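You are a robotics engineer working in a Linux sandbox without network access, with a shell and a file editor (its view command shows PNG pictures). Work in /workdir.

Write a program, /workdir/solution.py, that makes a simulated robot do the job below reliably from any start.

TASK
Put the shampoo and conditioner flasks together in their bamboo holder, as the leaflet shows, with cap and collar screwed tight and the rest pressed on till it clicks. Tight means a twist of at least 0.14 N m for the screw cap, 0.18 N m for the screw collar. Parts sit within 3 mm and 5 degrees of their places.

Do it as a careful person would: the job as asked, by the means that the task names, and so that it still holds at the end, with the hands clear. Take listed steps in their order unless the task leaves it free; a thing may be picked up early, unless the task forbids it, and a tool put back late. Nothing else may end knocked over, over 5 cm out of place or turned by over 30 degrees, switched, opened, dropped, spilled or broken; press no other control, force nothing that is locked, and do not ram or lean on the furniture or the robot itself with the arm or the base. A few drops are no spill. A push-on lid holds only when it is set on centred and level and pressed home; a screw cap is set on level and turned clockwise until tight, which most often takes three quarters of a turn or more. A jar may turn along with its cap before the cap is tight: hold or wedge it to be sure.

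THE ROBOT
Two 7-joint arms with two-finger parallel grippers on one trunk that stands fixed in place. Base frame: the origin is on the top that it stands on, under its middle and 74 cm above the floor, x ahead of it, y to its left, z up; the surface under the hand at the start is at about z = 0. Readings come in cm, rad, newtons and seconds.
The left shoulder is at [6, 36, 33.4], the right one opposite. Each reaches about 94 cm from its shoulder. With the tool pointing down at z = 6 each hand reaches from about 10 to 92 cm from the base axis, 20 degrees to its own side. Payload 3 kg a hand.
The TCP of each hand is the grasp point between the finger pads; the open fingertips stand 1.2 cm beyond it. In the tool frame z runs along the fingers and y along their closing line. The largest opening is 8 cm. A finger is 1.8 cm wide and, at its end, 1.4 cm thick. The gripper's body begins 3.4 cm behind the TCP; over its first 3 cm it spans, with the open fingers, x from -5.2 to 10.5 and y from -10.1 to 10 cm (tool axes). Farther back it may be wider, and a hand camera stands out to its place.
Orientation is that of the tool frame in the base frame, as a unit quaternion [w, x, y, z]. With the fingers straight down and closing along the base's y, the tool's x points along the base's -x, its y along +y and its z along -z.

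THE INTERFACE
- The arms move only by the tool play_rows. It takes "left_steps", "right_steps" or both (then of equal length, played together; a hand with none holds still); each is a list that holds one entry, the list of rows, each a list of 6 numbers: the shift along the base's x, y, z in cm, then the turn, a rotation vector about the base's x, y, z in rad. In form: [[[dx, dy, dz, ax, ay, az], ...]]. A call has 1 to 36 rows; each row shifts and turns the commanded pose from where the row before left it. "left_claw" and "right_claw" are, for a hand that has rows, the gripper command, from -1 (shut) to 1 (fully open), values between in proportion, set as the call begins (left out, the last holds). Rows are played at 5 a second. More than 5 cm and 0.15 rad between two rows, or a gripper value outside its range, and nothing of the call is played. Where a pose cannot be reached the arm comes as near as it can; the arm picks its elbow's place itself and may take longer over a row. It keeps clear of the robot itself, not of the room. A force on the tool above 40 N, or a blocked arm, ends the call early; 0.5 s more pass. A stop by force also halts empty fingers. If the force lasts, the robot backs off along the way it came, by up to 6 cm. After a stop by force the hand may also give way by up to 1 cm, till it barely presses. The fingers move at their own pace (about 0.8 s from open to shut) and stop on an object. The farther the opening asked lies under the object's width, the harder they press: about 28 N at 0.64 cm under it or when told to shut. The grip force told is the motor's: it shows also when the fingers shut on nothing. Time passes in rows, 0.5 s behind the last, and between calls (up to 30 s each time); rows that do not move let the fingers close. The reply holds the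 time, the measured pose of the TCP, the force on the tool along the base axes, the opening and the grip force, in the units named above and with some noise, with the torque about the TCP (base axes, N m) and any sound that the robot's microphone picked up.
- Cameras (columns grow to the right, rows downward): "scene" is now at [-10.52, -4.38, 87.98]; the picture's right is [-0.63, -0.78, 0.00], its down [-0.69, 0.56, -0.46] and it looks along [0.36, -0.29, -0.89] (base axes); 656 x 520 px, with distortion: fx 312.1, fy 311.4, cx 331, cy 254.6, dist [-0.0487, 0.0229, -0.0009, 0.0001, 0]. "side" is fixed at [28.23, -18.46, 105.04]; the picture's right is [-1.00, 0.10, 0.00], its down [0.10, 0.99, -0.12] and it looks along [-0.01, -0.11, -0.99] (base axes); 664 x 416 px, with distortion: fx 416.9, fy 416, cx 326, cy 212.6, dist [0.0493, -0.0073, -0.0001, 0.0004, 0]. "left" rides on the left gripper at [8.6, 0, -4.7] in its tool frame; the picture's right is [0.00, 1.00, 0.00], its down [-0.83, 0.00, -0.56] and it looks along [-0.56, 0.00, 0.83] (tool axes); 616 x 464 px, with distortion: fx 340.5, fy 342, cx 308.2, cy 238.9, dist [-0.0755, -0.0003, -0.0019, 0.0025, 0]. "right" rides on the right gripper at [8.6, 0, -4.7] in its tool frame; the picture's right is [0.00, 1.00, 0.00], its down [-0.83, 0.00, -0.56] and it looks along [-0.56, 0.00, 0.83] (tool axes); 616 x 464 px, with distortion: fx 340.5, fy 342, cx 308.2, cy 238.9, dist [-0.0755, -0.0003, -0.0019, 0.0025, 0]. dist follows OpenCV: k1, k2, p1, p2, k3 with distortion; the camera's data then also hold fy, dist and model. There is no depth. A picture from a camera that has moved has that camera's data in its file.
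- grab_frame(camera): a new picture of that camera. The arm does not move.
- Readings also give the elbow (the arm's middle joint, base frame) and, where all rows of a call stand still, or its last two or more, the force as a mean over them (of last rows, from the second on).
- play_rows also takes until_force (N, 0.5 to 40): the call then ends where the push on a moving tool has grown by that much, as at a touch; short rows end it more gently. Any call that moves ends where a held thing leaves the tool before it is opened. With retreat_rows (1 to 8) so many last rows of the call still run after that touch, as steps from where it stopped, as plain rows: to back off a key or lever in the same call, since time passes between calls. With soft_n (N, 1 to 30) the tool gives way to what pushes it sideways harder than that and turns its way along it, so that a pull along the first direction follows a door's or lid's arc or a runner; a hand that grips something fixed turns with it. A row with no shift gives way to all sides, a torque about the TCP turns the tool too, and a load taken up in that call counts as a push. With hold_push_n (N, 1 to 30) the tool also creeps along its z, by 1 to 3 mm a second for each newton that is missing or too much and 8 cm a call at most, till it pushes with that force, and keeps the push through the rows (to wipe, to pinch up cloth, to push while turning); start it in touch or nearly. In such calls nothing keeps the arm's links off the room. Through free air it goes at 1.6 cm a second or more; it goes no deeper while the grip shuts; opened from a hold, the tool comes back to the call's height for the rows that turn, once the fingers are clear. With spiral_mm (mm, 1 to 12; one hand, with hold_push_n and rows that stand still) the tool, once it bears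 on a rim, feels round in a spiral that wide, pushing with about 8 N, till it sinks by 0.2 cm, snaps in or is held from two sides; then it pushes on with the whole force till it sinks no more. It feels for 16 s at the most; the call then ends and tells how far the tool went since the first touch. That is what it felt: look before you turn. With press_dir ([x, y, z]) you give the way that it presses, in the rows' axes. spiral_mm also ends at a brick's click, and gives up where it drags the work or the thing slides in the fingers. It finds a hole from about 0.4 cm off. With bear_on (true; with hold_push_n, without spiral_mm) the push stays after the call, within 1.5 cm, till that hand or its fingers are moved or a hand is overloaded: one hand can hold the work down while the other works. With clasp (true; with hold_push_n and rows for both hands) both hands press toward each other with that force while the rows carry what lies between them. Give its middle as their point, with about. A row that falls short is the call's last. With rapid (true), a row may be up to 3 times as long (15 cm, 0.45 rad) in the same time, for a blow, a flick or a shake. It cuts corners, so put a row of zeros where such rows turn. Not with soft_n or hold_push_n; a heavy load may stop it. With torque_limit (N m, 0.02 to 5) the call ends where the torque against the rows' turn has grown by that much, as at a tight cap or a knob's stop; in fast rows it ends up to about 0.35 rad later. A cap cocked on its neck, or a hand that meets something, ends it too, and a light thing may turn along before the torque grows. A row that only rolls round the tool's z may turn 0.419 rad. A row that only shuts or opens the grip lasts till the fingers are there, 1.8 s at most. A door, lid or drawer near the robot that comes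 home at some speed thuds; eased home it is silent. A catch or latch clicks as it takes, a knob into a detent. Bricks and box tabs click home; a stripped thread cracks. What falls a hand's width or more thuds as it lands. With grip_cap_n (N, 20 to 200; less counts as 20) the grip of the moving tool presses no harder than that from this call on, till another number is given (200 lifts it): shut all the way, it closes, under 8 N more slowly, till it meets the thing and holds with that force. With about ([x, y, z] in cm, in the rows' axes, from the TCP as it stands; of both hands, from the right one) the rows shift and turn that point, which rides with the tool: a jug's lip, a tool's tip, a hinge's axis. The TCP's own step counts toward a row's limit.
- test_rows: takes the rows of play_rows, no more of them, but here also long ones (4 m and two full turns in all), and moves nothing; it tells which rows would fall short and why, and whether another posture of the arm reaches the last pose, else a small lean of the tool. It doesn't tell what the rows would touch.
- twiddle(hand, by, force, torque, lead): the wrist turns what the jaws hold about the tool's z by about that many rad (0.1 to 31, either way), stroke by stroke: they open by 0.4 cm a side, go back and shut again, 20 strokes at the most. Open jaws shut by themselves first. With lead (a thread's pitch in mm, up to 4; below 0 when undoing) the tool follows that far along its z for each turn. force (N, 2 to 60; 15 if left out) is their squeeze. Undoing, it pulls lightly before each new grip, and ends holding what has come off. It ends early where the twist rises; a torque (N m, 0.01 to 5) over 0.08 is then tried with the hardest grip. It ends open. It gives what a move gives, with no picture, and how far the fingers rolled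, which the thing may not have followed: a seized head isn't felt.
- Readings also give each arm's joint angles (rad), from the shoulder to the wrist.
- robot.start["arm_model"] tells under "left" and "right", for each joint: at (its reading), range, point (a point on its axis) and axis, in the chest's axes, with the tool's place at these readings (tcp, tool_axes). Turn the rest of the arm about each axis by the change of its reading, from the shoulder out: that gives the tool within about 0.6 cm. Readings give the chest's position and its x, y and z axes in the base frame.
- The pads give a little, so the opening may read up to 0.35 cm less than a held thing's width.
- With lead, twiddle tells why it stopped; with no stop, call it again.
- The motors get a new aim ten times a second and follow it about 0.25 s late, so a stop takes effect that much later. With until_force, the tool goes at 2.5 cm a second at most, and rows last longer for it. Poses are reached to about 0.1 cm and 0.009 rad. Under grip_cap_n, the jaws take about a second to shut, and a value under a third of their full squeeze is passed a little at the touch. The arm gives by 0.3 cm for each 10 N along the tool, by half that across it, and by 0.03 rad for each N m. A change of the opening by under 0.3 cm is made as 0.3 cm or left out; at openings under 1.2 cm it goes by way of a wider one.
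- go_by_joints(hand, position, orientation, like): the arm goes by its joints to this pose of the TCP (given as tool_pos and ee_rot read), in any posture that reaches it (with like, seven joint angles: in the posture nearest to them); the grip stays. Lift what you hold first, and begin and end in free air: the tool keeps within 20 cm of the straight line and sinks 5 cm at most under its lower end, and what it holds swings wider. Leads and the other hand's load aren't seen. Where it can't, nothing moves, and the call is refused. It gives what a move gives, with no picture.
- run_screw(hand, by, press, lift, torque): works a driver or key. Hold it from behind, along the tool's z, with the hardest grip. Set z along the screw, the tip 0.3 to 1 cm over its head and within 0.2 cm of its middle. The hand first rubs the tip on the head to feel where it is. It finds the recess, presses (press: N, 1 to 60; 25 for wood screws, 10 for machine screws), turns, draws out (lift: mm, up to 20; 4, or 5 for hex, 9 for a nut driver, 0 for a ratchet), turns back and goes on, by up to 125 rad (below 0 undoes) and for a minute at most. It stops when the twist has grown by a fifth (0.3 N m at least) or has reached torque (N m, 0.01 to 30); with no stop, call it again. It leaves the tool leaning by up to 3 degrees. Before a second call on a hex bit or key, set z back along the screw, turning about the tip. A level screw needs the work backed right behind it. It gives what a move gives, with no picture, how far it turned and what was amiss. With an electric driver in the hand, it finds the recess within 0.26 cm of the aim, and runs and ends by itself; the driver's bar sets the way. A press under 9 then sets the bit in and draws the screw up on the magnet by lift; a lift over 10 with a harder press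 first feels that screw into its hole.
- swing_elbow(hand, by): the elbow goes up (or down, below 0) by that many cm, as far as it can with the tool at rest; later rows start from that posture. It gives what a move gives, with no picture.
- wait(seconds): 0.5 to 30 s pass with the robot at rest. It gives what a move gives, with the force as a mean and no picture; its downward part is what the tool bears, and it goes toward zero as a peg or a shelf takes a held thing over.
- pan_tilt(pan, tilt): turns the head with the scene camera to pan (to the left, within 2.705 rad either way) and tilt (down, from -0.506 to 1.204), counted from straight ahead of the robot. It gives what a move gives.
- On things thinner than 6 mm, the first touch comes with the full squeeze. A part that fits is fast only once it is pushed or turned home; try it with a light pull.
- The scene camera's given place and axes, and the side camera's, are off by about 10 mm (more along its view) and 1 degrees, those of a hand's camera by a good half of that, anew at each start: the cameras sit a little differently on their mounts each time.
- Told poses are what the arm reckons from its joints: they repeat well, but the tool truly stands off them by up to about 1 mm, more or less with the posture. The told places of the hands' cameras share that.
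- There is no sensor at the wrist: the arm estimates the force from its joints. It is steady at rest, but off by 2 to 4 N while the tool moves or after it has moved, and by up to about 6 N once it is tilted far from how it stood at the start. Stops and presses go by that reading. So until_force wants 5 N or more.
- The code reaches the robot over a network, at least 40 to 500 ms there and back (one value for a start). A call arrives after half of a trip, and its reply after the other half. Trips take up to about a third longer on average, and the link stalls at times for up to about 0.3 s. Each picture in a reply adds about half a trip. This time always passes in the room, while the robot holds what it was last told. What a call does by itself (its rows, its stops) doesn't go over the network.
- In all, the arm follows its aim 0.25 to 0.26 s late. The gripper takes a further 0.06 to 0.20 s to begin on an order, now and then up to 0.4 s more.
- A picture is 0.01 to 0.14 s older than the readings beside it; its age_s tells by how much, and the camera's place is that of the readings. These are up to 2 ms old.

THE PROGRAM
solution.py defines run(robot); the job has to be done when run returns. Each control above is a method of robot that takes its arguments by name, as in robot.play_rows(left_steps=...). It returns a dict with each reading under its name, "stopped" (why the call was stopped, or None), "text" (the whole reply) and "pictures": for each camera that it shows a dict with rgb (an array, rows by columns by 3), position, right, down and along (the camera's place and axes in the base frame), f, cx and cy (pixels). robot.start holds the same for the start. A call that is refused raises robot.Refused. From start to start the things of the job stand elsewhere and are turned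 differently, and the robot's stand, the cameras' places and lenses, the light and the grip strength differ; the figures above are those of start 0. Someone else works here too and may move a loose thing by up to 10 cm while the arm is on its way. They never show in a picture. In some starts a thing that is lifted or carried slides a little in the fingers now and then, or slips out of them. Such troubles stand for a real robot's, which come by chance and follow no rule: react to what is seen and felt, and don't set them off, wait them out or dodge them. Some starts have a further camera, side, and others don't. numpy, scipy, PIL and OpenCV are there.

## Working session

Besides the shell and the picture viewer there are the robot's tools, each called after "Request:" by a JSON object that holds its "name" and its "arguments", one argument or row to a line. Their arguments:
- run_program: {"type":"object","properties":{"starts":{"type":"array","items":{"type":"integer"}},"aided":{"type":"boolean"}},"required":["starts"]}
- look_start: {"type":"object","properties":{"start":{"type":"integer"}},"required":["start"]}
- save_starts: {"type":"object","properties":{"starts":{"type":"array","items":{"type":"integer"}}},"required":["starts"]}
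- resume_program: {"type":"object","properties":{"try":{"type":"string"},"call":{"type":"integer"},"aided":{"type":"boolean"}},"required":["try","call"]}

Start 0 reads:
t: 0.0
left_tool_pos: [48.42, -2.75, 29.3]
left_ee_rot: [-0.001, 0.001, 1.0, 0.0]
left_ft_force: [0.0, 0.0, 0.0]
left_torque: [0.0, 0.0, 0.0]
left_opening: 8.0
left_grip_force: 0.1
left_joint angles: [0.672, 0.119, 0.07, 2.023, -0.009, 1.002, 0.745]
left_elbow: [15.01, 28.09, 63.79]
right_tool_pos: [42.42, -53.18, 29.61]
right_ee_rot: [-0.001, 0.001, 1.0, 0.0]
right_ft_force: [0.0, 0.0, 0.0]
right_torque: [0.0, 0.0, 0.0]
right_opening: 8.0
right_grip_force: 0.0
right_joint angles: [-0.459, -0.398, 0.017, 2.583, 0.009, 0.958, -0.447]
right_elbow: [1.91, -33.81, 65.71]
chest position: [-0.0, 0.0, 33.38]
chest axes: [[1.0, -0.0002, 0.0], [0.0002, 1.0, 0.0], [0.0, 0.0, 1.0]]
head pan, tilt: [-0.675, 1.098]
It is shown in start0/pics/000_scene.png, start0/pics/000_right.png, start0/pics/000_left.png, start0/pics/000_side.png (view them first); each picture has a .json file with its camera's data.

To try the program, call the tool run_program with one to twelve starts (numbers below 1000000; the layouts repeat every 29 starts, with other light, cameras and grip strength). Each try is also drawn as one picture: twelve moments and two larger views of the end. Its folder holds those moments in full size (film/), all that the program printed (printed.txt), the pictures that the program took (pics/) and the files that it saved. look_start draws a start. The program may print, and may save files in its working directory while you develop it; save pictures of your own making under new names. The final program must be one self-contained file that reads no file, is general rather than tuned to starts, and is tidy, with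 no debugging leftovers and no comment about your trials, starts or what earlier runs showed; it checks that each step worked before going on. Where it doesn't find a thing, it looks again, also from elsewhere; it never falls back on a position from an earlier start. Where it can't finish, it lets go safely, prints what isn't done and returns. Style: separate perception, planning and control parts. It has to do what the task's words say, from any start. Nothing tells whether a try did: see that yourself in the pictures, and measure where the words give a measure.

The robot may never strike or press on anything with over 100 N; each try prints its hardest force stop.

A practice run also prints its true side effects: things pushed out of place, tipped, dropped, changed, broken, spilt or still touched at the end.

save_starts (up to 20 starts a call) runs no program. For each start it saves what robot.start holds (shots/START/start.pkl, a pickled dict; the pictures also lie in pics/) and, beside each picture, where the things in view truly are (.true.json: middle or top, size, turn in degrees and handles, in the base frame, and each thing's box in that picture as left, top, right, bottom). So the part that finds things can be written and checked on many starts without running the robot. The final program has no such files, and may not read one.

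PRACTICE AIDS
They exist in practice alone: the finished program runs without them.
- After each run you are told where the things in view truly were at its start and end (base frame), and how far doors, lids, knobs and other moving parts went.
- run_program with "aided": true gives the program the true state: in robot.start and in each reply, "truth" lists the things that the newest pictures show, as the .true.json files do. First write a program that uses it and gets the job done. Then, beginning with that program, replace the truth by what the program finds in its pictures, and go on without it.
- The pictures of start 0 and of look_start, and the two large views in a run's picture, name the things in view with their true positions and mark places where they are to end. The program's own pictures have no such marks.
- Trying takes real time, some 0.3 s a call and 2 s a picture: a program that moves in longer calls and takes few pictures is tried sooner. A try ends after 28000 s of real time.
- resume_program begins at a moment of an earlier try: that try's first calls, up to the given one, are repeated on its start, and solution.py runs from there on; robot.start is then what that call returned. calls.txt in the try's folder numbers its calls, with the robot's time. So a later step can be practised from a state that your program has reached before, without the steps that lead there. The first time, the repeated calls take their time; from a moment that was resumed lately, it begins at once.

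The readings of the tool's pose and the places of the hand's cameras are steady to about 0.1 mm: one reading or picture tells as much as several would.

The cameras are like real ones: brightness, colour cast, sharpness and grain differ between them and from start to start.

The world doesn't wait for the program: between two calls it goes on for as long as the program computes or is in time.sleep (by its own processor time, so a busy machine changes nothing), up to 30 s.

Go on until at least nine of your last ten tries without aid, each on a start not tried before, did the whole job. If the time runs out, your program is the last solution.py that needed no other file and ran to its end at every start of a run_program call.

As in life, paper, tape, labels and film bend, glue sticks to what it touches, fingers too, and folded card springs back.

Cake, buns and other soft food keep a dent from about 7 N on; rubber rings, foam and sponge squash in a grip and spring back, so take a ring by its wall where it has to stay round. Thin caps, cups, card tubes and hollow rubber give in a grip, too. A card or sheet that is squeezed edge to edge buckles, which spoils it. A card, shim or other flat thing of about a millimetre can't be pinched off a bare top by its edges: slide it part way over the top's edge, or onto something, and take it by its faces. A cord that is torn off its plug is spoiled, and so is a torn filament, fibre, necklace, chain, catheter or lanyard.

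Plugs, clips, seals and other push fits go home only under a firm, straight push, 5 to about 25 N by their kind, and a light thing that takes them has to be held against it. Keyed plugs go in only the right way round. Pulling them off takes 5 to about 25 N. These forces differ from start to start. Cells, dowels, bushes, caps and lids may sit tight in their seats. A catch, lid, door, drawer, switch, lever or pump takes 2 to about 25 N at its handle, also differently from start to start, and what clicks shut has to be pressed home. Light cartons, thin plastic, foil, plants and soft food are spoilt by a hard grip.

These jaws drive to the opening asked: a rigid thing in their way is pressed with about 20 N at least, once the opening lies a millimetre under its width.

```bash
cd /workdir; ls -laR . | head -50; cat start0/pics/*.json; nproc; free -g; python3 -c "import cv2, scipy, numpy; print(cv2.__version__, scipy.__version__, numpy.__version__)"; python3 --version
```

```text
.:
total 16
drwxr-xr-x  4 agent agent 4096 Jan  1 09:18 .
drwxr-xr-x 22 root  root  4096 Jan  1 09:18 ..
drwxr-xr-x  2 agent agent 4096 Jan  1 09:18 pics
drwxr-xr-x  3 agent agent 4096 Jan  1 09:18 start0

./pics:
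total 8
drwxr-xr-x 2 agent agent 4096 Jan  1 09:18 .
drwxr-xr-x 4 agent agent 4096 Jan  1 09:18 ..

./start0:
total 12
drwxr-xr-x 3 agent agent 4096 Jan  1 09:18 .
drwxr-xr-x 4 agent agent 4096 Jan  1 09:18 ..
drwxr-xr-x 2 agent agent 4096 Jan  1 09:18 pics

./start0/pics:
total 1620
drwxr-xr-x 2 agent agent   4096 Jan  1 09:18 .
drwxr-xr-x 3 agent agent   4096 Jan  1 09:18 ..
-rw-r--r-- 1 agent agent    273 Jan  1  1970 000_left.json
-rw-r--r-- 1 agent agent 420572 Jan  1  1970 000_left.png
-rw-r--r-- 1 agent agent    274 Jan  1  1970 000_right.json
-rw-r--r-- 1 agent agent 360250 Jan  1  1970 000_right.png
-rw-r--r-- 1 agent agent    276 Jan  1  1970 000_scene.json
-rw-r--r-- 1 agent agent 448969 Jan  1  1970 000_scene.png
-rw-r--r-- 1 agent agent    275 Jan  1  1970 000_side.json
-rw-r--r-- 1 agent agent 400688 Jan  1  1970 000_side.png
{"position": [39.89, -2.7, 34.01], "right": [0.0013, 1.0, -0.0012], "down": [0.8274, -0.0004, 0.5617], "along": [0.5617, -0.0017, -0.8274], "f": 340.5, "cx": 308.2, "cy": 238.9, "fy": 342.0, "dist": [-0.0755, -0.0003, -0.0019, 0.0025, 0], "model": "radial", "age_s": 0.038}{"position": [33.97, -53.1, 34.39], "right": [0.0015, 1.0, -0.0007], "down": [0.8273, -0.0009, 0.5618], "along": [0.5618, -0.0014, -0.8273], "f": 340.5, "cx": 308.2, "cy": 238.9, "fy": 342.0, "dist": [-0.0755, -0.0003, -0.0019, 0.0025, 0], "model": "radial", "age_s": 0.026}{"position": [-10.52, -4.38, 87.98], "right": [-0.6256, -0.7802, 0.0], "down": [-0.6944, 0.5568, -0.4558], "along": [0.3556, -0.2851, -0.8901], "f": 312.1, "cx": 331.0, "cy": 254.6, "fy": 311.4, "dist": [-0.0487, 0.0229, -0.0009, 0.0001, 0], "model": "radial", "age_s": 0.031}{"position": [28.23, -18.46, 105.04], "right": [-0.9952, 0.0976, 0.0], "down": [0.0969, 0.9886, -0.115], "along": [-0.0112, -0.1144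, -0.9934], "f": 416.9, "cx": 326.0, "cy": 212.6, "fy": 416.0, "dist": [0.0493, -0.0073, -0.0001, 0.0004, 0], "model": "radial", "age_s": 0.086}2
               total        used        free      shared  buff/cache   available
Mem:               3           0           3           0           0           3
Swap:              0           0           0
4.12.0 1.16.1 2.3.5
Python 3.13.15
```

View /workdir/start0/pics/000_scene.png

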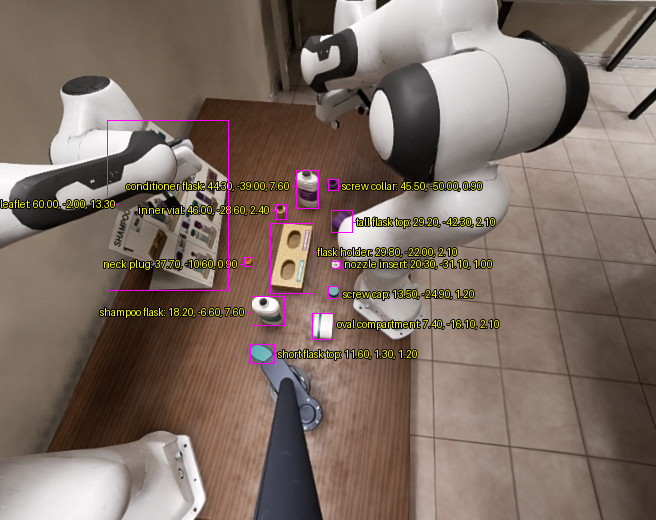

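View /workdir/start0/pics/000_right.png

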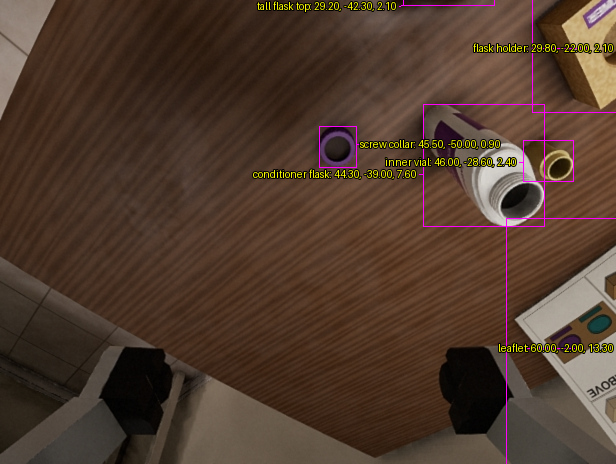

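View /workdir/start0/pics/000_left.png

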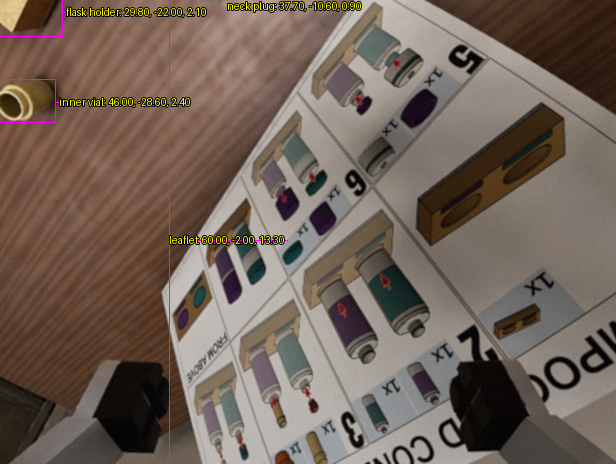

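View /workdir/start0/pics/000_side.png

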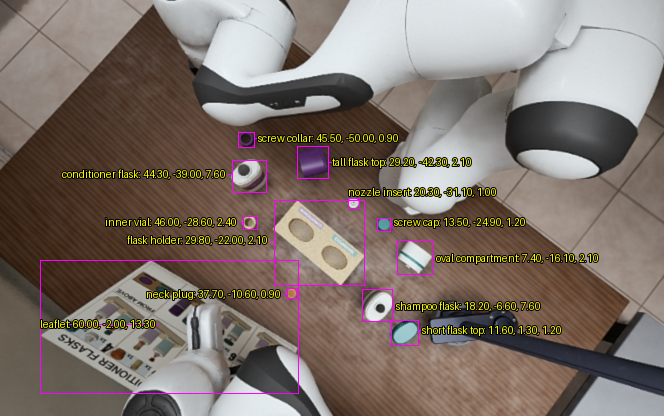

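Request:
{"name": "save_starts", "arguments": {
  "starts": [0,1,2,3,4,5,6,7,8,9,10,11,12,13,14,15,16,17,18,19]
}}

```text
shots/0: start.pkl, pics/000_scene.true.json, pics/000_right.true.json, pics/000_left.true.json, pics/000_side.true.json
shots/1: start.pkl, pics/000_scene.true.json, pics/000_right.true.json, pics/000_left.true.json, pics/000_side.true.json
shots/2: start.pkl, pics/000_scene.true.json, pics/000_right.true.json, pics/000_left.true.json, pics/000_side.true.json
shots/3: start.pkl, pics/000_scene.true.json, pics/000_right.true.json, pics/000_left.true.json, pics/000_side.true.json
shots/4: start.pkl, pics/000_scene.true.json, pics/000_right.true.json, pics/000_left.true.json, pics/000_side.true.json
shots/5: start.pkl, pics/000_scene.true.json, pics/000_right.true.json, pics/000_left.true.json, pics/000_side.true.json
shots/6: start.pkl, pics/000_scene.true.json, pics/000_right.true.json, pics/000_left.true.json, pics/000_side.true.json
shots/7: start.pkl, pics/000_scene.true.json, pics/000_right.true.json, pics/000_left.true.json, pics/000_side.true.json
shots/8: start.pkl, pics/000_scene.true.json, pics/000_right.true.json, pics/000_left.true.json, pics/000_side.true.json
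shots/9: start.pkl, pics/000_scene.true.json, pics/000_right.true.json, pics/000_left.true.json, pics/000_side.true.json
shots/10: start.pkl, pics/000_scene.true.json, pics/000_right.true.json, pics/000_left.true.json, pics/000_side.true.json
shots/11: start.pkl, pics/000_scene.true.json, pics/000_right.true.json, pics/000_left.true.json, pics/000_side.true.json
shots/12: start.pkl, pics/000_scene.true.json, pics/000_right.true.json, pics/000_left.true.json, pics/000_side.true.json
shots/13: start.pkl, pics/000_scene.true.json, pics/000_right.true.json, pics/000_left.true.json, pics/000_side.true.json
shots/14: start.pkl, pics/000_scene.true.json, pics/000_right.true.json, pics/000_left.true.json, pics/000_side.true.json
shots/15: start.pkl, pics/000_scene.true.json, pics/000_right.true.json, pics/000_left.true.json, pics/000_side.true.json
shots/16: start.pkl, pics/000_scene.true.json, pics/000_right.true.json, pics/000_left.true.json, pics/000_side.true.json
shots/17: start.pkl, pics/000_scene.true.json, pics/000_right.true.json, pics/000_left.true.json, pics/000_side.true.json
shots/18: start.pkl, pics/000_scene.true.json, pics/000_right.true.json, pics/000_left.true.json, pics/000_side.true.json
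shots/19: start.pkl, pics/000_scene.true.json, pics/000_right.true.json, pics/000_left.true.json, pics/000_side.true.json
```

Request:
{"name": "save_starts", "arguments": {
  "starts": [20,21,22,23,24,25,26,27,28,29,30]
}}

```text
shots/20: start.pkl, pics/000_scene.true.json, pics/000_right.true.json, pics/000_left.true.json, pics/000_side.true.json
shots/21: start.pkl, pics/000_scene.true.json, pics/000_right.true.json, pics/000_left.true.json, pics/000_side.true.json
shots/22: start.pkl, pics/000_scene.true.json, pics/000_right.true.json, pics/000_left.true.json, pics/000_side.true.json
shots/23: start.pkl, pics/000_scene.true.json, pics/000_right.true.json, pics/000_left.true.json, pics/000_side.true.json
shots/24: start.pkl, pics/000_scene.true.json, pics/000_right.true.json, pics/000_left.true.json, pics/000_side.true.json
shots/25: start.pkl, pics/000_scene.true.json, pics/000_right.true.json, pics/000_left.true.json, pics/000_side.true.json
shots/26: start.pkl, pics/000_scene.true.json, pics/000_right.true.json, pics/000_left.true.json, pics/000_side.true.json
shots/27: start.pkl, pics/000_scene.true.json, pics/000_right.true.json, pics/000_left.true.json, pics/000_side.true.json
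shots/28: start.pkl, pics/000_scene.true.json, pics/000_right.true.json, pics/000_left.true.json, pics/000_side.true.json
shots/29: start.pkl, pics/000_scene.true.json, pics/000_right.true.json, pics/000_left.true.json, pics/000_side.true.json
shots/30: start.pkl, pics/000_scene.true.json, pics/000_right.true.json, pics/000_left.true.json, pics/000_side.true.json
```

```bash
cd /workdir; ls -R shots/0; cat shots/0/pics/000_scene.true.json; echo; python3 -c "
import pickle
s=pickle.load(open('shots/0/start.pkl','rb'))
for k,v in s.items():
    if k=='pictures':
        for c,p in v.items(): print(c,{a:(b if a!='rgb' else b.shape) for a,b in p.items()})
    else: print(k,repr(v))
"
```

```text
shots/0:
pics
start.pkl

shots/0/pics:
000_left.json
000_left.png
000_left.true.json
000_right.json
000_right.png
000_right.true.json
000_scene.json
000_scene.png
000_scene.true.json
000_side.json
000_side.png
000_side.true.json
{"time_s": 0.0, "things": [{"name": "flask holder", "centre": [29.8, -22.0, 2.1], "size": [21.0, 9.0, 4.2], "yaw": -45.0, "tilt": 0, "foot_top_z": [0.0, 4.2], "box": [270, 223, 313, 293]}, {"name": "shampoo flask", "centre": [18.2, -6.6, 7.6], "size": [6.8, 4.2, 15.1], "yaw": 43.0, "tilt": 0, "foot_top_z": [0.0, 15.1], "box": [251, 296, 284, 325]}, {"name": "conditioner flask", "centre": [44.3, -39.0, 7.6], "size": [6.8, 4.2, 15.1], "yaw": -147.0, "tilt": 0, "foot_top_z": [0.0, 15.1], "box": [296, 170, 318, 208]}, {"name": "inner vial", "centre": [46.0, -28.6, 2.4], "size": [3.1, 3.1, 4.7], "yaw": -95.0, "tilt": 0, "foot_top_z": [0.0, 4.7], "box": [276, 204, 286, 219]}, {"name": "neck plug", "centre": [37.7, -10.6, 0.9], "size": [2.3, 2.3, 1.7], "yaw": 162.0, "tilt": 0, "foot_top_z": [0.0, 1.7], "box": [244, 257, 253, 266]}, {"name": "screw cap", "centre":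 [13.5, -24.9, 1.2], "size": [3.0, 3.0, 2.3], "yaw": 24.0, "tilt": 0, "foot_top_z": [0.0, 2.3], "box": [328, 286, 339, 298]}, {"name": "oval compartment", "centre": [7.4, -16.1, 2.1], "size": [6.8, 4.2, 5.4], "yaw": 137.0, "tilt": 90, "foot_top_z": [0.0, 4.2], "box": [312, 313, 333, 339]}, {"name": "short flask top", "centre": [11.6, 1.3, 1.2], "size": [6.8, 4.2, 2.4], "yaw": -152.0, "tilt": 0, "foot_top_z": [0.0, 2.4], "box": [250, 344, 274, 363]}, {"name": "nozzle insert", "centre": [20.3, -31.1, 1.0], "size": [2.5, 2.5, 2.0], "yaw": -135.0, "tilt": 0, "foot_top_z": [0.0, 2.0], "box": [331, 261, 340, 268]}, {"name": "screw collar", "centre": [45.5, -50.0, 0.9], "size": [3.7, 3.7, 1.7], "yaw": 138.0, "tilt": 0, "foot_top_z": [0.0, 1.7], "box": [328, 179, 338, 190]}, {"name": "tall flask top", "centre": [29.2, -42.3, 2.1], "size": [6.8, 4.2, 6.4], "yaw": -81.0, "tilt": 90, "foot_top_z": [0.0, 4.2], "box": [331, 210, 352, 232]}, {"name": "leaflet", "centre": [60.0, -2.0, 13.3], "size": [42.0, 19.3, 26.5], "yaw": -36.0, "tilt": 0, "foot_top_z": [0.0, 26.5], "box": [107, 120, 228, 290]}]}
stopped None
text 't: 0.0\nleft_tool_pos: [48.42, -2.75, 29.3]\nleft_ee_rot: [-0.001, 0.001, 1.0, 0.0]\nleft_ft_force: [0.0, 0.0, 0.0]\nleft_torque: [0.0, 0.0, 0.0]\nleft_opening: 8.0\nleft_grip_force: 0.1\nleft_joint angles: [0.672, 0.119, 0.07, 2.023, -0.009, 1.002, 0.745]\nleft_elbow: [15.01, 28.09, 63.79]\nright_tool_pos: [42.42, -53.18, 29.61]\nright_ee_rot: [-0.001, 0.001, 1.0, 0.0]\nright_ft_force: [0.0, 0.0, 0.0]\nright_torque: [0.0, 0.0, 0.0]\nright_opening: 8.0\nright_grip_force: 0.0\nright_joint angles: [-0.459, -0.398, 0.017, 2.583, 0.009, 0.958, -0.447]\nright_elbow: [1.91, -33.81, 65.71]\nchest position: [-0.0, 0.0, 33.38]\nchest axes: [[1.0, -0.0002, 0.0], [0.0002, 1.0, 0.0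], [0.0, 0.0, 1.0]]\nhead pan, tilt: [-0.675, 1.098]'
t 0.0
left_tool_pos [48.42, -2.75, 29.3]
left_ee_rot [-0.001, 0.001, 1.0, 0.0]
left_ft_force [0.0, 0.0, 0.0]
left_torque [0.0, 0.0, 0.0]
left_opening 8.0
left_grip_force 0.1
left_joint angles [0.672, 0.119, 0.07, 2.023, -0.009, 1.002, 0.745]
left_elbow [15.01, 28.09, 63.79]
right_tool_pos [42.42, -53.18, 29.61]
right_ee_rot [-0.001, 0.001, 1.0, 0.0]
right_ft_force [0.0, 0.0, 0.0]
right_torque [0.0, 0.0, 0.0]
right_opening 8.0
right_grip_force 0.0
right_joint angles [-0.459, -0.398, 0.017, 2.583, 0.009, 0.958, -0.447]
right_elbow [1.91, -33.81, 65.71]
chest position [-0.0, 0.0, 33.38]
chest axes [[1.0, -0.0002, 0.0], [0.0002, 1.0, 0.0], [0.0, 0.0, 1.0]]
head pan, tilt [-0.675, 1.098]
scene {'position': array([-10.52,  -4.38,  87.98]), 'right': array([-0.6256, -0.7802,  0.    ]), 'down': array([-0.6944,  0.5568, -0.4558]), 'along': array([ 0.3556, -0.2851, -0.8901]), 'f': 312.1, 'cx': 331.0, 'cy': 254.6, 'fy': 311.4, 'dist': array([-0.0487,  0.0229, -0.0009,  0.0001,  0.    ]), 'model': 'radial', 'age_s': 0.031, 'rgb': (520, 656, 3)}
right {'position': array([ 33.97, -53.1 ,  34.39]), 'right': array([ 1.5e-03,  1.0e+00, -7.0e-04]), 'down': array([ 0.8273, -0.0009,  0.5618]), 'along': array([ 0.5618, -0.0014, -0.8273]), 'f': 340.5, 'cx': 308.2, 'cy': 238.9, 'fy': 342.0, 'dist': array([-0.0755, -0.0003, -0.0019,  0.0025,  0.    ]), 'model': 'radial', 'age_s': 0.026, 'rgb': (464, 616, 3)}
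left {'position': array([39.89, -2.7 , 34.01]), 'right': array([ 0.0013,  1.    , -0.0012]), 'down': array([ 8.274e-01, -4.000e-04,  5.617e-01]), 'along': array([ 0.5617, -0.0017, -0.8274]), 'f': 340.5, 'cx': 308.2, 'cy': 238.9, 'fy': 342.0, 'dist': array([-0.0755, -0.0003, -0.0019,  0.0025,  0.    ]), 'model': 'radial', 'age_s': 0.038, 'rgb': (464, 616, 3)}
side {'position': array([ 28.23, -18.46, 105.04]), 'right': array([-0.9952,  0.0976,  0.    ]), 'down': array([ 0.0969,  0.9886, -0.115 ]), 'along': array([-0.0112, -0.1144, -0.9934]), 'f': 416.9, 'cx': 326.0, 'cy': 212.6, 'fy': 416.0, 'dist': array([ 0.0493, -0.0073, -0.0001,  0.0004,  0.    ]), 'model': 'radial', 'age_s': 0.086, 'rgb': (416, 664, 3)}
arm_model {'left': {'at': [0.67213, 0.11851, 0.07016, 2.02319, -0.00908, 1.00164, 0.74526], 'range': [[-2.86234, 2.86234], [-1.72788, 1.72788], [-2.86234, 2.86234], [0.10472, 3.03687], [-2.86234, 2.86234], [-0.57596, 3.12414], [-3.64774, 2.07694]], 'point': [[6.0, 36.0, 0.0], [6.0, 36.0, 0.0], [8.92, 33.67, 31.38], [14.96, 28.13, 30.41], [41.99, 3.21, 16.62], [41.99, 3.21, 16.62], [48.44, -2.77, 5.9]], 'axis': [[0.0, 0.0, -1.0], [0.6227, 0.7825, 0.0], [-0.0925, 0.0736, -0.993], [0.6756, 0.7372, -0.0083], [-0.6175, 0.5719, 0.54], [0.6792, 0.734, -0.0007], [0.0014, -0.0003, 1.0]], 'slides': [False, False, False, False, False, False, False], 'tcp': [48.42, -2.76, -4.1], 'tool_axes': [[-1.0, 0.0013, 0.0014], [0.0014, 1.0, 0.0003], [-0.0014, 0.0003, -1.0]]}, 'right': {'at': [-0.45937, -0.39794, 0.0178, 2.58274, 0.0089, 0.95801, -0.44663], 'range': [[-2.86234, 2.86234], [-1.72788, 1.72788], [-2.86234, 2.86234], [0.10472, 3.03687], [-2.86234, 2.86234], [-0.57596, 3.12414], [-3.64774, 2.07694]], 'point': [[6.0, -36.0, 0.0], [6.0, -36.0, 0.0], [-4.97, -30.57, 29.13], [1.91, -33.81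, 32.33], [34.51, -49.4, 16.95], [34.51, -49.4, 16.95], [42.43, -53.2, 6.24]], 'axis': [[0.0, 0.0, 1.0], [0.4434, 0.8963, 0.0], [-0.3473, 0.1718, 0.9219], [0.4286, 0.9034, -0.0069], [0.7367, -0.3539, -0.5762], [0.4333, 0.9013, 0.0003], [-0.001, 0.0008, -1.0]], 'slides': [False, False, False, False, False, False, False], 'tcp': [42.42, -53.19, -3.76], 'tool_axes': [[-1.0, 0.0015, 0.001], [0.0015, 1.0, 0.0008], [-0.001, 0.0008, -1.0]]}}
```

```bash
cd /workdir; cat > list.py <<'E'
import pickle,json,glob,numpy as np
for i in range(31):
    s=pickle.load(open(f'shots/{i}/start.pkl','rb'))
    th={}
    for f in glob.glob(f'shots/{i}/pics/*.true.json'):
        for t in json.load(open(f))['things']: th[t['name']]=t
    print('==',i,list(s['pictures']),s['left_tool_pos'],s['right_tool_pos'],s['head pan, tilt'], s['pictures']['scene']['position'])
    print('   '+' | '.join(f"{n.split()[0][:5]}{n.split()[-1][:3]} {t['centre'][0]:.0f},{t['centre'][1]:.0f},{t['centre'][2]} y{t['yaw']:.0f} t{t['tilt']}" for n,t in sorted(th.items())))
E
python3 list.py
```

```text
== 0 ['scene', 'right', 'left', 'side'] [48.42, -2.75, 29.3] [42.42, -53.18, 29.61] [-0.675, 1.098] [-10.52  -4.38  87.98]
   condifla 44,-39,7.6 y-147 t0 | flaskhol 30,-22,2.1 y-45 t0 | innervia 46,-29,2.4 y-95 t0 | leafllea 60,-2,13.3 y-36 t0 | neckplu 38,-11,0.9 y162 t0 | nozzlins 20,-31,1.0 y-135 t0 | ovalcom 7,-16,2.1 y137 t90 | screwcap 14,-25,1.2 y24 t0 | screwcol 46,-50,0.9 y138 t0 | shampfla 18,-7,7.6 y43 t0 | shorttop 12,1,1.2 y-152 t0 | talltop 29,-42,2.1 y-81 t90
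== 1 ['scene', 'right', 'left', 'side'] [48.45, -2.97, 30.53] [69.41, -36.0, 24.06] [-0.59, 1.016] [-9.64 -4.27 88.58]
   condifla 55,-39,7.6 y-2 t0 | flaskhol 29,-27,2.1 y73 t0 | innervia 7,-24,2.4 y-66 t0 | leafllea 62,-10,13.3 y-40 t0 | neckplu 7,-11,0.9 y78 t0 | nozzlins 48,-22,1.0 y125 t0 | ovalcom 16,4,2.1 y-50 t90 | screwcap 10,-6,1.2 y172 t0 | screwcol 41,-15,0.9 y-101 t0 | shampfla 30,0,7.6 y-26 t0 | shorttop 24,-10,1.2 y8 t0 | talltop 47,-32,2.1 y-129 t90
== 2 ['scene', 'right', 'left', 'side'] [42.3, 44.69, 35.02] [65.53, 2.5, 27.82] [0.438, 1.03] [-9.16  3.21 88.48]
   condifla 24,10,7.6 y-153 t0 | flaskhol 30,40,2.1 y147 t0 | innervia 17,19,2.4 y37 t0 | leafllea 55,0,13.3 y-132 t0 | neckplu 52,24,0.9 y-72 t0 | nozzlins 15,6,1.0 y70 t0 | ovalcom 35,58,2.1 y-172 t90 | screwcap 58,27,1.2 y80 t0 | screwcol 35,7,0.9 y-145 t0 | shampfla 60,42,7.6 y-96 t0 | shorttop 50,33,1.2 y135 t0 | talltop 40,21,2.1 y150 t90
== 3 ['scene', 'right', 'left', 'side'] [45.63, 49.24, 25.23] [56.74, 10.75, 34.39] [0.552, 1.044] [-9.66  3.9  88.37]
   condifla 21,10,7.6 y97 t0 | flaskhol 34,23,2.1 y-135 t0 | innervia 21,32,2.4 y-139 t0 | leafllea 57,5,13.3 y-133 t0 | neckplu 35,39,0.9 y79 t0 | nozzlins 20,-4,1.0 y-156 t0 | ovalcom 37,46,2.1 y-39 t90 | screwcap 41,37,1.2 y-110 t0 | screwcol 41,16,0.9 y-163 t0 | shampfla 63,40,7.6 y41 t0 | shorttop 50,42,1.2 y168 t0 | talltop 14,22,2.1 y-146 t90
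== 4 ['scene', 'right', 'left', 'side'] [37.95, 53.75, 31.44] [48.49, 1.25, 29.65] [0.436, 1.025] [-9.11  3.21 88.52]
   condifla 28,15,7.6 y37 t0 | flaskhol 46,35,2.1 y48 t0 | innervia 19,17,2.4 y136 t0 | leafllea 59,6,13.3 y-142 t0 | neckplu 47,54,0.9 y-174 t0 | nozzlins 23,6,1.0 y17 t0 | ovalcom 43,16,2.1 y10 t90 | screwcap 65,37,1.2 y-150 t0 | screwcol 25,-14,0.9 y54 t0 | shampfla 18,29,7.6 y70 t0 | shorttop 32,50,1.2 y88 t0 | talltop 28,-0,2.1 y47 t90
== 5 ['scene', 'right', 'left', 'side'] [56.21, -5.0, 32.05] [34.25, -48.7, 34.65] [-0.374, 1.08] [-9.34 -2.6  88.1 ]
   condifla 30,-49,7.6 y-128 t0 | flaskhol 36,-24,2.1 y-34 t0 | innervia 18,-30,2.4 y76 t0 | leafllea 54,-0,13.3 y-48 t0 | neckplu 3,-22,0.9 y-115 t0 | nozzlins 66,-38,1.0 y-165 t0 | ovalcom 22,5,2.1 y-148 t90 | screwcap 32,-4,1.2 y-174 t0 | screwcol 48,-19,0.9 y-102 t0 | shampfla 28,-33,7.6 y-33 t0 | shorttop 18,-16,1.2 y115 t0 | talltop 53,-35,2.1 y-134 t90
== 6 ['scene', 'right', 'left', 'side'] [57.33, -9.42, 27.97] [46.98, -49.48, 35.82] [-0.525, 0.967] [-9.06 -4.02 88.96]
   condifla 64,-42,7.6 y-169 t0 | flaskhol 44,-27,2.1 y-113 t0 | innervia 28,-42,2.4 y-53 t0 | leafllea 54,4,13.3 y-46 t0 | neckplu 25,-7,0.9 y-25 t0 | nozzlins 58,-33,1.0 y-106 t0 | ovalcom 8,-19,2.1 y13 t90 | screwcap 13,-9,1.2 y-32 t0 | screwcol 20,-31,0.9 y67 t0 | shampfla 29,3,7.6 y-5 t0 | shorttop 20,-14,1.2 y79 t0 | talltop 24,-50,2.1 y-140 t90
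== 7 ['scene', 'right', 'left', 'side'] [60.32, -10.46, 28.35] [42.7, -50.14, 35.23] [-0.387, 1.105] [-9.56 -2.62 87.94]
   condifla 21,-27,7.6 y-120 t0 | flaskhol 39,-30,2.1 y-127 t0 | innervia 56,-26,2.4 y-160 t0 | leafllea 59,-1,13.3 y-36 t0 | neckplu 10,-15,0.9 y147 t0 | nozzlins 40,-46,1.0 y124 t0 | ovalcom 38,-7,2.1 y81 t90 | screwcap 32,0,1.2 y134 t0 | screwcol 47,-54,0.9 y-34 t0 | shampfla 21,4,7.6 y-44 t0 | shorttop 2,-19,1.2 y-165 t0 | talltop 62,-33,2.1 y180 t90
== 8 ['scene', 'right', 'left', 'side'] [46.66, 50.58, 33.41] [51.61, 10.16, 34.45] [0.302, 1.157] [-9.78  1.94 87.59]
   condifla 20,1,7.6 y-56 t0 | flaskhol 28,16,2.1 y-137 t0 | innervia 22,-7,2.4 y117 t0 | leafllea 55,-0,13.3 y-142 t0 | neckplu 5,9,0.9 y-133 t0 | nozzlins 38,12,1.0 y-120 t0 | ovalcom 36,34,2.1 y82 t90 | screwcap 56,37,1.2 y-135 t0 | screwcol 9,0,0.9 y-160 t0 | shampfla 24,30,7.6 y145 t0 | shorttop 48,29,1.2 y83 t0 | talltop 1,19,2.1 y87 t90
== 9 ['scene', 'right', 'left', 'side'] [53.93, -7.75, 35.87] [41.39, -51.35, 32.53] [-0.298, 1.115] [-9.31 -2.06 87.61]
   condifla 32,-46,7.6 y-103 t0 | flaskhol 37,-24,2.1 y138 t0 | innervia 58,-27,2.4 y154 t0 | leafllea 52,5,13.3 y-43 t0 | neckplu 33,-35,0.9 y-26 t0 | nozzlins 43,-38,1.0 y-24 t0 | ovalcom 12,-19,2.1 y-50 t90 | screwcap 8,-2,1.2 y45 t0 | screwcol 60,-38,0.9 y17 t0 | shampfla 34,1,7.6 y-12 t0 | shorttop 41,-14,1.2 y127 t0 | talltop 24,-39,2.1 y107 t90
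== 10 ['scene', 'right', 'left', 'side'] [65.25, -2.98, 25.84] [33.96, -49.99, 31.8] [-0.323, 1.122] [-9.55 -2.16 87.81]
   condifla 45,-37,7.6 y-152 t0 | flaskhol 32,-22,2.1 y-50 t0 | innervia 26,-38,2.4 y58 t0 | leafllea 53,1,13.3 y-41 t0 | neckplu 16,-23,0.9 y36 t0 | nozzlins 29,-51,1.0 y-107 t0 | ovalcom 9,-8,2.1 y39 t90 | screwcap 3,-23,1.2 y139 t0 | screwcol 58,-32,0.9 y92 t0 | shampfla 24,0,7.6 y58 t0 | shorttop 42,-13,1.2 y34 t0 | talltop 48,-49,2.1 y101 t90
== 11 ['scene', 'right', 'left', 'side'] [52.2, -4.42, 35.45] [37.12, -54.63, 27.6] [-0.546, 1.075] [-9.85 -3.73 88.14]
   condifla 48,-46,7.6 y-85 t0 | flaskhol 25,-41,2.1 y48 t0 | innervia 66,-38,2.4 y116 t0 | leafllea 56,1,13.3 y-39 t0 | neckplu 32,1,0.9 y-17 t0 | nozzlins 30,-51,1.0 y-57 t0 | ovalcom 16,-2,2.1 y156 t90 | screwcap 36,-8,1.2 y-33 t0 | screwcol 38,-22,0.9 y-12 t0 | shampfla 26,-16,7.6 y116 t0 | shorttop 45,-14,1.2 y-2 t0 | talltop 43,-29,2.1 y151 t90
== 12 ['scene', 'right', 'left', 'side'] [52.08, -7.58, 36.14] [39.97, -54.0, 26.09] [-0.531, 1.124] [-10.14  -3.44  87.81]
   condifla 43,-30,7.6 y22 t0 | flaskhol 32,-14,2.1 y-122 t0 | innervia 50,-17,2.4 y103 t0 | leafllea 56,-2,13.3 y-41 t0 | neckplu 33,-33,0.9 y-56 t0 | nozzlins 27,-38,1.0 y-72 t0 | ovalcom 8,-12,2.1 y-57 t90 | screwcap 36,-26,1.2 y-116 t0 | screwcol 32,-50,0.9 y-169 t0 | shampfla 48,-24,7.6 y-45 t0 | shorttop 19,5,1.2 y160 t0 | talltop 22,-46,2.1 y-40 t90
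== 13 ['scene', 'right', 'left', 'side'] [48.38, 45.2, 30.86] [48.4, -3.13, 35.35] [0.129, 1.117] [-9.2   0.87 87.85]
   condifla 15,-9,7.6 y-106 t0 | flaskhol 33,24,2.1 y-134 t0 | innervia 5,18,2.4 y-26 t0 | leafllea 56,-1,13.3 y-147 t0 | neckplu 50,28,0.9 y-28 t0 | nozzlins 34,6,1.0 y138 t0 | ovalcom 64,31,2.1 y-66 t90 | screwcap 39,8,1.2 y3 t0 | screwcol 24,12,0.9 y-73 t0 | shampfla 44,36,7.6 y146 t0 | shorttop 21,27,1.2 y147 t0 | talltop 15,5,2.1 y-44 t90
== 14 ['scene', 'right', 'left', 'side'] [51.73, -7.23, 33.32] [38.32, -53.73, 32.07] [-0.487, 1.096] [-9.79 -3.28 88.  ]
   condifla 41,-43,7.6 y94 t0 | flaskhol 34,-22,2.1 y-47 t0 | innervia 20,-9,2.4 y160 t0 | leafllea 56,2,13.3 y-44 t0 | neckplu 22,7,0.9 y169 t0 | nozzlins 19,-23,1.0 y-132 t0 | ovalcom 28,-32,2.1 y150 t90 | screwcap 10,-8,1.2 y89 t0 | screwcol 51,-47,0.9 y-88 t0 | shampfla 43,-9,7.6 y-165 t0 | shorttop 28,-2,1.2 y145 t0 | talltop 62,-35,2.1 y169 t90
== 15 ['scene', 'right', 'left', 'side'] [51.88, -6.76, 30.63] [69.43, -36.02, 24.08] [-0.103, 1.063] [-8.74 -0.75 88.24]
   condifla 45,-33,7.6 y-70 t0 | flaskhol 24,-14,2.1 y-46 t0 | innervia 36,-7,2.4 y-56 t0 | leafllea 53,5,13.3 y-39 t0 | neckplu 20,8,0.9 y130 t0 | nozzlins 62,-31,1.0 y-116 t0 | ovalcom 11,-24,2.1 y-39 t90 | screwcap 19,14,1.2 y178 t0 | screwcol 18,-39,0.9 y-50 t0 | shampfla 26,1,7.6 y150 t0 | shorttop 21,-26,1.2 y52 t0 | talltop 43,-16,2.1 y147 t90
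== 16 ['scene', 'right', 'left', 'side'] [54.22, -9.37, 33.46] [44.54, -50.09, 32.05] [-0.539, 0.951] [-8.92 -4.24 88.94]
   condifla 63,-46,7.6 y-51 t0 | flaskhol 34,-24,2.1 y42 t0 | innervia 23,-45,2.4 y-121 t0 | leafllea 56,1,13.3 y-46 t0 | neckplu 15,-16,0.9 y-141 t0 | nozzlins 55,-32,1.0 y89 t0 | ovalcom 30,-6,2.1 y67 t90 | screwcap 25,-17,1.2 y101 t0 | screwcol 52,-17,0.9 y74 t0 | shampfla 29,-41,7.6 y122 t0 | shorttop 22,4,1.2 y-4 t0 | talltop 44,-38,2.1 y-76 t90
== 17 ['scene', 'right', 'left', 'side'] [48.3, -3.84, 26.88] [36.06, -46.35, 31.54] [-0.358, 1.056] [-9.11 -2.57 88.28]
   condifla 53,-28,7.6 y34 t0 | flaskhol 37,-23,2.1 y-45 t0 | innervia 48,-55,2.4 y-90 t0 | leafllea 55,1,13.3 y-48 t0 | neckplu 48,-21,0.9 y-37 t0 | nozzlins 28,-44,1.0 y-94 t0 | ovalcom 18,-11,2.1 y138 t90 | screwcap 24,6,1.2 y-104 t0 | screwcol 39,-45,0.9 y0 t0 | shampfla 30,0,7.6 y49 t0 | shorttop 15,-24,1.2 y-12 t0 | talltop 29,-34,2.1 y146 t90
== 18 ['scene', 'right', 'left', 'side'] [40.21, 55.87, 31.57] [62.26, 0.18, 35.55] [0.223, 1.1] [-9.17  1.55 87.98]
   condifla 24,-1,7.6 y100 t0 | flaskhol 43,34,2.1 y47 t0 | innervia 34,20,2.4 y98 t0 | leafllea 56,1,13.3 y-140 t0 | neckplu 24,35,0.9 y-55 t0 | nozzlins 47,13,1.0 y109 t0 | ovalcom 37,44,2.1 y-12 t90 | screwcap 16,27,1.2 y11 t0 | screwcol 34,9,0.9 y-80 t0 | shampfla 46,21,7.6 y49 t0 | shorttop 58,36,1.2 y32 t0 | talltop 19,10,2.1 y-161 t90
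== 19 ['scene', 'right', 'left', 'side'] [55.62, -6.14, 32.1] [44.63, -47.75, 27.02] [-0.438, 1.082] [-9.53 -3.02 88.09]
   condifla 32,-40,7.6 y1 t0 | flaskhol 34,-23,2.1 y-45 t0 | innervia 46,-33,2.4 y12 t0 | leafllea 61,-4,13.3 y-42 t0 | neckplu 11,-6,0.9 y75 t0 | nozzlins 27,-31,1.0 y-58 t0 | ovalcom 20,-8,2.1 y51 t90 | screwcap 40,-9,1.2 y116 t0 | screwcol 51,-22,0.9 y-50 t0 | shampfla 32,-5,7.6 y-35 t0 | shorttop 20,-25,1.2 y-83 t0 | talltop 59,-34,2.1 y-83 t90
== 20 ['scene', 'right', 'left', 'side'] [32.48, 48.4, 32.61] [59.39, 1.28, 27.3] [0.386, 1.044] [-9.09  2.8  88.38]
   condifla 22,-4,7.6 y-85 t0 | flaskhol 36,22,2.1 y-117 t0 | innervia 21,13,2.4 y-105 t0 | leafllea 57,-1,13.3 y-130 t0 | neckplu 38,56,0.9 y-152 t0 | nozzlins 28,6,1.0 y66 t0 | ovalcom 45,44,2.1 y123 t90 | screwcap 31,33,1.2 y64 t0 | screwcol 40,5,0.9 y85 t0 | shampfla 60,28,7.6 y18 t0 | shorttop 22,37,1.2 y117 t0 | talltop 15,20,2.1 y-176 t90
== 21 ['scene', 'right', 'left', 'side'] [39.16, 45.73, 26.13] [52.88, 10.64, 25.46] [0.414, 1.007] [-8.93  3.1  88.64]
   condifla 24,32,7.6 y147 t0 | flaskhol 35,25,2.1 y-136 t0 | innervia 25,10,2.4 y62 t0 | leafllea 60,4,13.3 y-132 t0 | neckplu 28,44,0.9 y-172 t0 | nozzlins 32,-8,1.0 y-149 t0 | ovalcom 38,13,2.1 y77 t90 | screwcap 49,48,1.2 y53 t0 | screwcol 33,40,0.9 y-174 t0 | shampfla 55,30,7.6 y-175 t0 | shorttop 42,43,1.2 y-20 t0 | talltop 17,19,2.1 y122 t90
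== 22 ['scene', 'right', 'left', 'side'] [35.03, 48.88, 25.81] [54.61, 1.73, 35.03] [0.424, 1.094] [-9.58  2.9  88.01]
   condifla 27,39,7.6 y109 t0 | flaskhol 38,20,2.1 y55 t0 | innervia 44,12,2.4 y-66 t0 | leafllea 62,6,13.3 y-130 t0 | neckplu 42,48,0.9 y-80 t0 | nozzlins 4,17,1.0 y31 t0 | ovalcom 33,54,2.1 y21 t90 | screwcap 49,35,1.2 y-148 t0 | screwcol 9,11,0.9 y-142 t0 | shampfla 56,26,7.6 y158 t0 | shorttop 55,44,1.2 y-1 t0 | talltop 22,10,2.1 y10 t90
== 23 ['scene', 'right', 'left', 'side'] [55.54, -6.9, 34.73] [44.43, -46.29, 26.91] [-0.4, 1.098] [-9.55 -2.73 87.99]
   condifla 44,-40,7.6 y-167 t0 | flaskhol 30,-14,2.1 y141 t0 | innervia 59,-29,2.4 y-59 t0 | leafllea 57,-1,13.3 y-52 t0 | neckplu 13,-11,0.9 y-17 t0 | nozzlins 52,-33,1.0 y-41 t0 | ovalcom 15,1,2.1 y75 t90 | screwcap 25,6,1.2 y-54 t0 | screwcol 38,-33,0.9 y-54 t0 | shampfla 36,-4,7.6 y126 t0 | shorttop 18,-30,1.2 y-169 t0 | talltop 24,-44,2.1 y53 t90
== 24 ['scene', 'right', 'left', 'side'] [47.99, -7.09, 36.1] [34.07, -48.28, 32.22] [-0.422, 1.107] [-9.67 -2.84 87.93]
   condifla 56,-25,7.6 y143 t0 | flaskhol 35,-26,2.1 y-46 t0 | innervia 26,-35,2.4 y-158 t0 | leafllea 59,-0,13.3 y-40 t0 | neckplu 1,-18,0.9 y120 t0 | nozzlins 36,-43,1.0 y138 t0 | ovalcom 13,4,2.1 y146 t90 | screwcap 23,-7,1.2 y132 t0 | screwcol 54,-38,0.9 y-116 t0 | shampfla 21,-16,7.6 y146 t0 | shorttop 31,0,1.2 y143 t0 | talltop 37,-13,2.1 y87 t90
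== 25 ['scene', 'right', 'left', 'side'] [60.38, -1.36, 30.03] [42.4, -45.51, 28.44] [-0.562, 1.11] [-10.15  -3.68  87.9 ]
   condifla 44,-45,7.6 y64 t0 | flaskhol 26,-22,2.1 y46 t0 | innervia 51,-27,2.4 y12 t0 | leafllea 50,5,13.3 y-33 t0 | neckplu 35,-42,0.9 y-114 t0 | nozzlins 53,-41,1.0 y116 t0 | ovalcom 11,-17,2.1 y36 t90 | screwcap 19,1,1.2 y-94 t0 | screwcol 38,-8,0.9 y-43 t0 | shampfla 9,-7,7.6 y-95 t0 | shorttop 40,-36,1.2 y-48 t0 | talltop 68,-30,2.1 y83 t90
== 26 ['scene', 'right', 'left', 'side'] [48.42, -3.18, 35.67] [42.52, -55.42, 29.85] [-0.422, 1.133] [-9.87 -2.76 87.75]
   condifla 46,-33,7.6 y34 t0 | flaskhol 29,-9,2.1 y38 t0 | innervia 44,-13,2.4 y-123 t0 | leafllea 59,-7,13.3 y-47 t0 | neckplu 32,-28,0.9 y1 t0 | nozzlins 24,-34,1.0 y154 t0 | ovalcom 6,-9,2.1 y-107 t90 | screwcap 19,-2,1.2 y22 t0 | screwcol 36,-47,0.9 y139 t0 | shampfla 43,-22,7.6 y-19 t0 | shorttop 21,8,1.2 y-24 t0 | talltop 40,-39,2.1 y-148 t90
== 27 ['scene', 'right', 'left', 'side'] [36.58, 56.35, 27.98] [55.39, 8.0, 32.36] [0.354, 1.086] [-9.32  2.46 88.07]
   condifla 18,25,7.6 y60 t0 | flaskhol 36,26,2.1 y-138 t0 | innervia 14,2,2.4 y155 t0 | leafllea 58,-0,13.3 y-130 t0 | neckplu 63,37,0.9 y-49 t0 | nozzlins 6,22,1.0 y90 t0 | ovalcom 59,51,2.1 y-173 t90 | screwcap 36,50,1.2 y108 t0 | screwcol 40,42,0.9 y-48 t0 | shampfla 45,15,7.6 y116 t0 | shorttop 54,34,1.2 y-148 t0 | talltop 22,5,2.1 y91 t90
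== 28 ['scene', 'right', 'left', 'side'] [54.43, -5.29, 30.27] [47.41, -50.86, 34.91] [-0.316, 1.08] [-9.19 -2.22 88.12]
   condifla 26,-37,7.6 y20 t0 | flaskhol 34,-18,2.1 y-149 t0 | innervia 45,-45,2.4 y-114 t0 | leafllea 52,2,13.3 y-43 t0 | neckplu 33,-4,0.9 y31 t0 | nozzlins 52,-22,1.0 y-66 t0 | ovalcom 26,6,2.1 y174 t90 | screwcap 12,5,1.2 y-99 t0 | screwcol 22,-28,0.9 y41 t0 | shampfla 24,-32,2.0 y-75 t89 | shorttop 22,-4,1.2 y135 t0 | talltop 66,-30,2.1 y72 t90
== 29 ['scene', 'right', 'left', 'side'] [48.5, -0.58, 33.88] [41.93, -54.41, 28.22] [-0.291, 1.127] [-9.52 -1.94 87.78]
   condifla 44,-39,7.6 y-147 t0 | flaskhol 30,-22,2.1 y-45 t0 | innervia 46,-29,2.4 y-95 t0 | leafllea 60,-2,13.3 y-36 t0 | neckplu 38,-11,0.9 y162 t0 | nozzlins 20,-31,1.0 y-135 t0 | ovalcom 7,-16,2.1 y137 t90 | screwcap 14,-25,1.2 y24 t0 | screwcol 46,-50,0.9 y138 t0 | shampfla 18,-7,7.6 y43 t0 | shorttop 12,1,1.2 y-152 t0 | talltop 29,-42,2.1 y-81 t90
== 30 ['scene', 'right', 'left', 'side'] [55.48, -11.0, 32.45] [69.46, -36.01, 24.08] [-0.175, 1.115] [-9.23 -1.19 87.87]
   condifla 55,-39,7.6 y-2 t0 | flaskhol 29,-27,2.1 y73 t0 | innervia 7,-24,2.4 y-66 t0 | leafllea 62,-10,13.3 y-40 t0 | neckplu 7,-11,0.9 y78 t0 | nozzlins 48,-22,1.0 y125 t0 | ovalcom 16,4,2.1 y-50 t90 | screwcap 10,-6,1.2 y172 t0 | screwcol 41,-15,0.9 y-101 t0 | shampfla 30,0,7.6 y-26 t0 | shorttop 24,-10,1.2 y8 t0 | talltop 47,-32,2.1 y-129 t90
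```

```bash
cd /workdir; python3 -c "
import cv2,numpy as np
for name,ids in [('a',[1,2,3,4]),('b',[5,8,13,28])]:
    ims=[cv2.imread(f'shots/{i}/pics/000_scene.png') for i in ids]
    print([im.shape for im in ims])
    ims=[cv2.resize(im,(656,520)) for im in ims]
    cv2.imwrite(f'/tmp/{name}.png',np.vstack([np.hstack(ims[:2]),np.hstack(ims[2:])]))
"
```

```text
[(520, 656, 3), (520, 656, 3), (520, 656, 3), (520, 656, 3)]
[(520, 656, 3), (520, 656, 3), (520, 656, 3), (520, 656, 3)]
```

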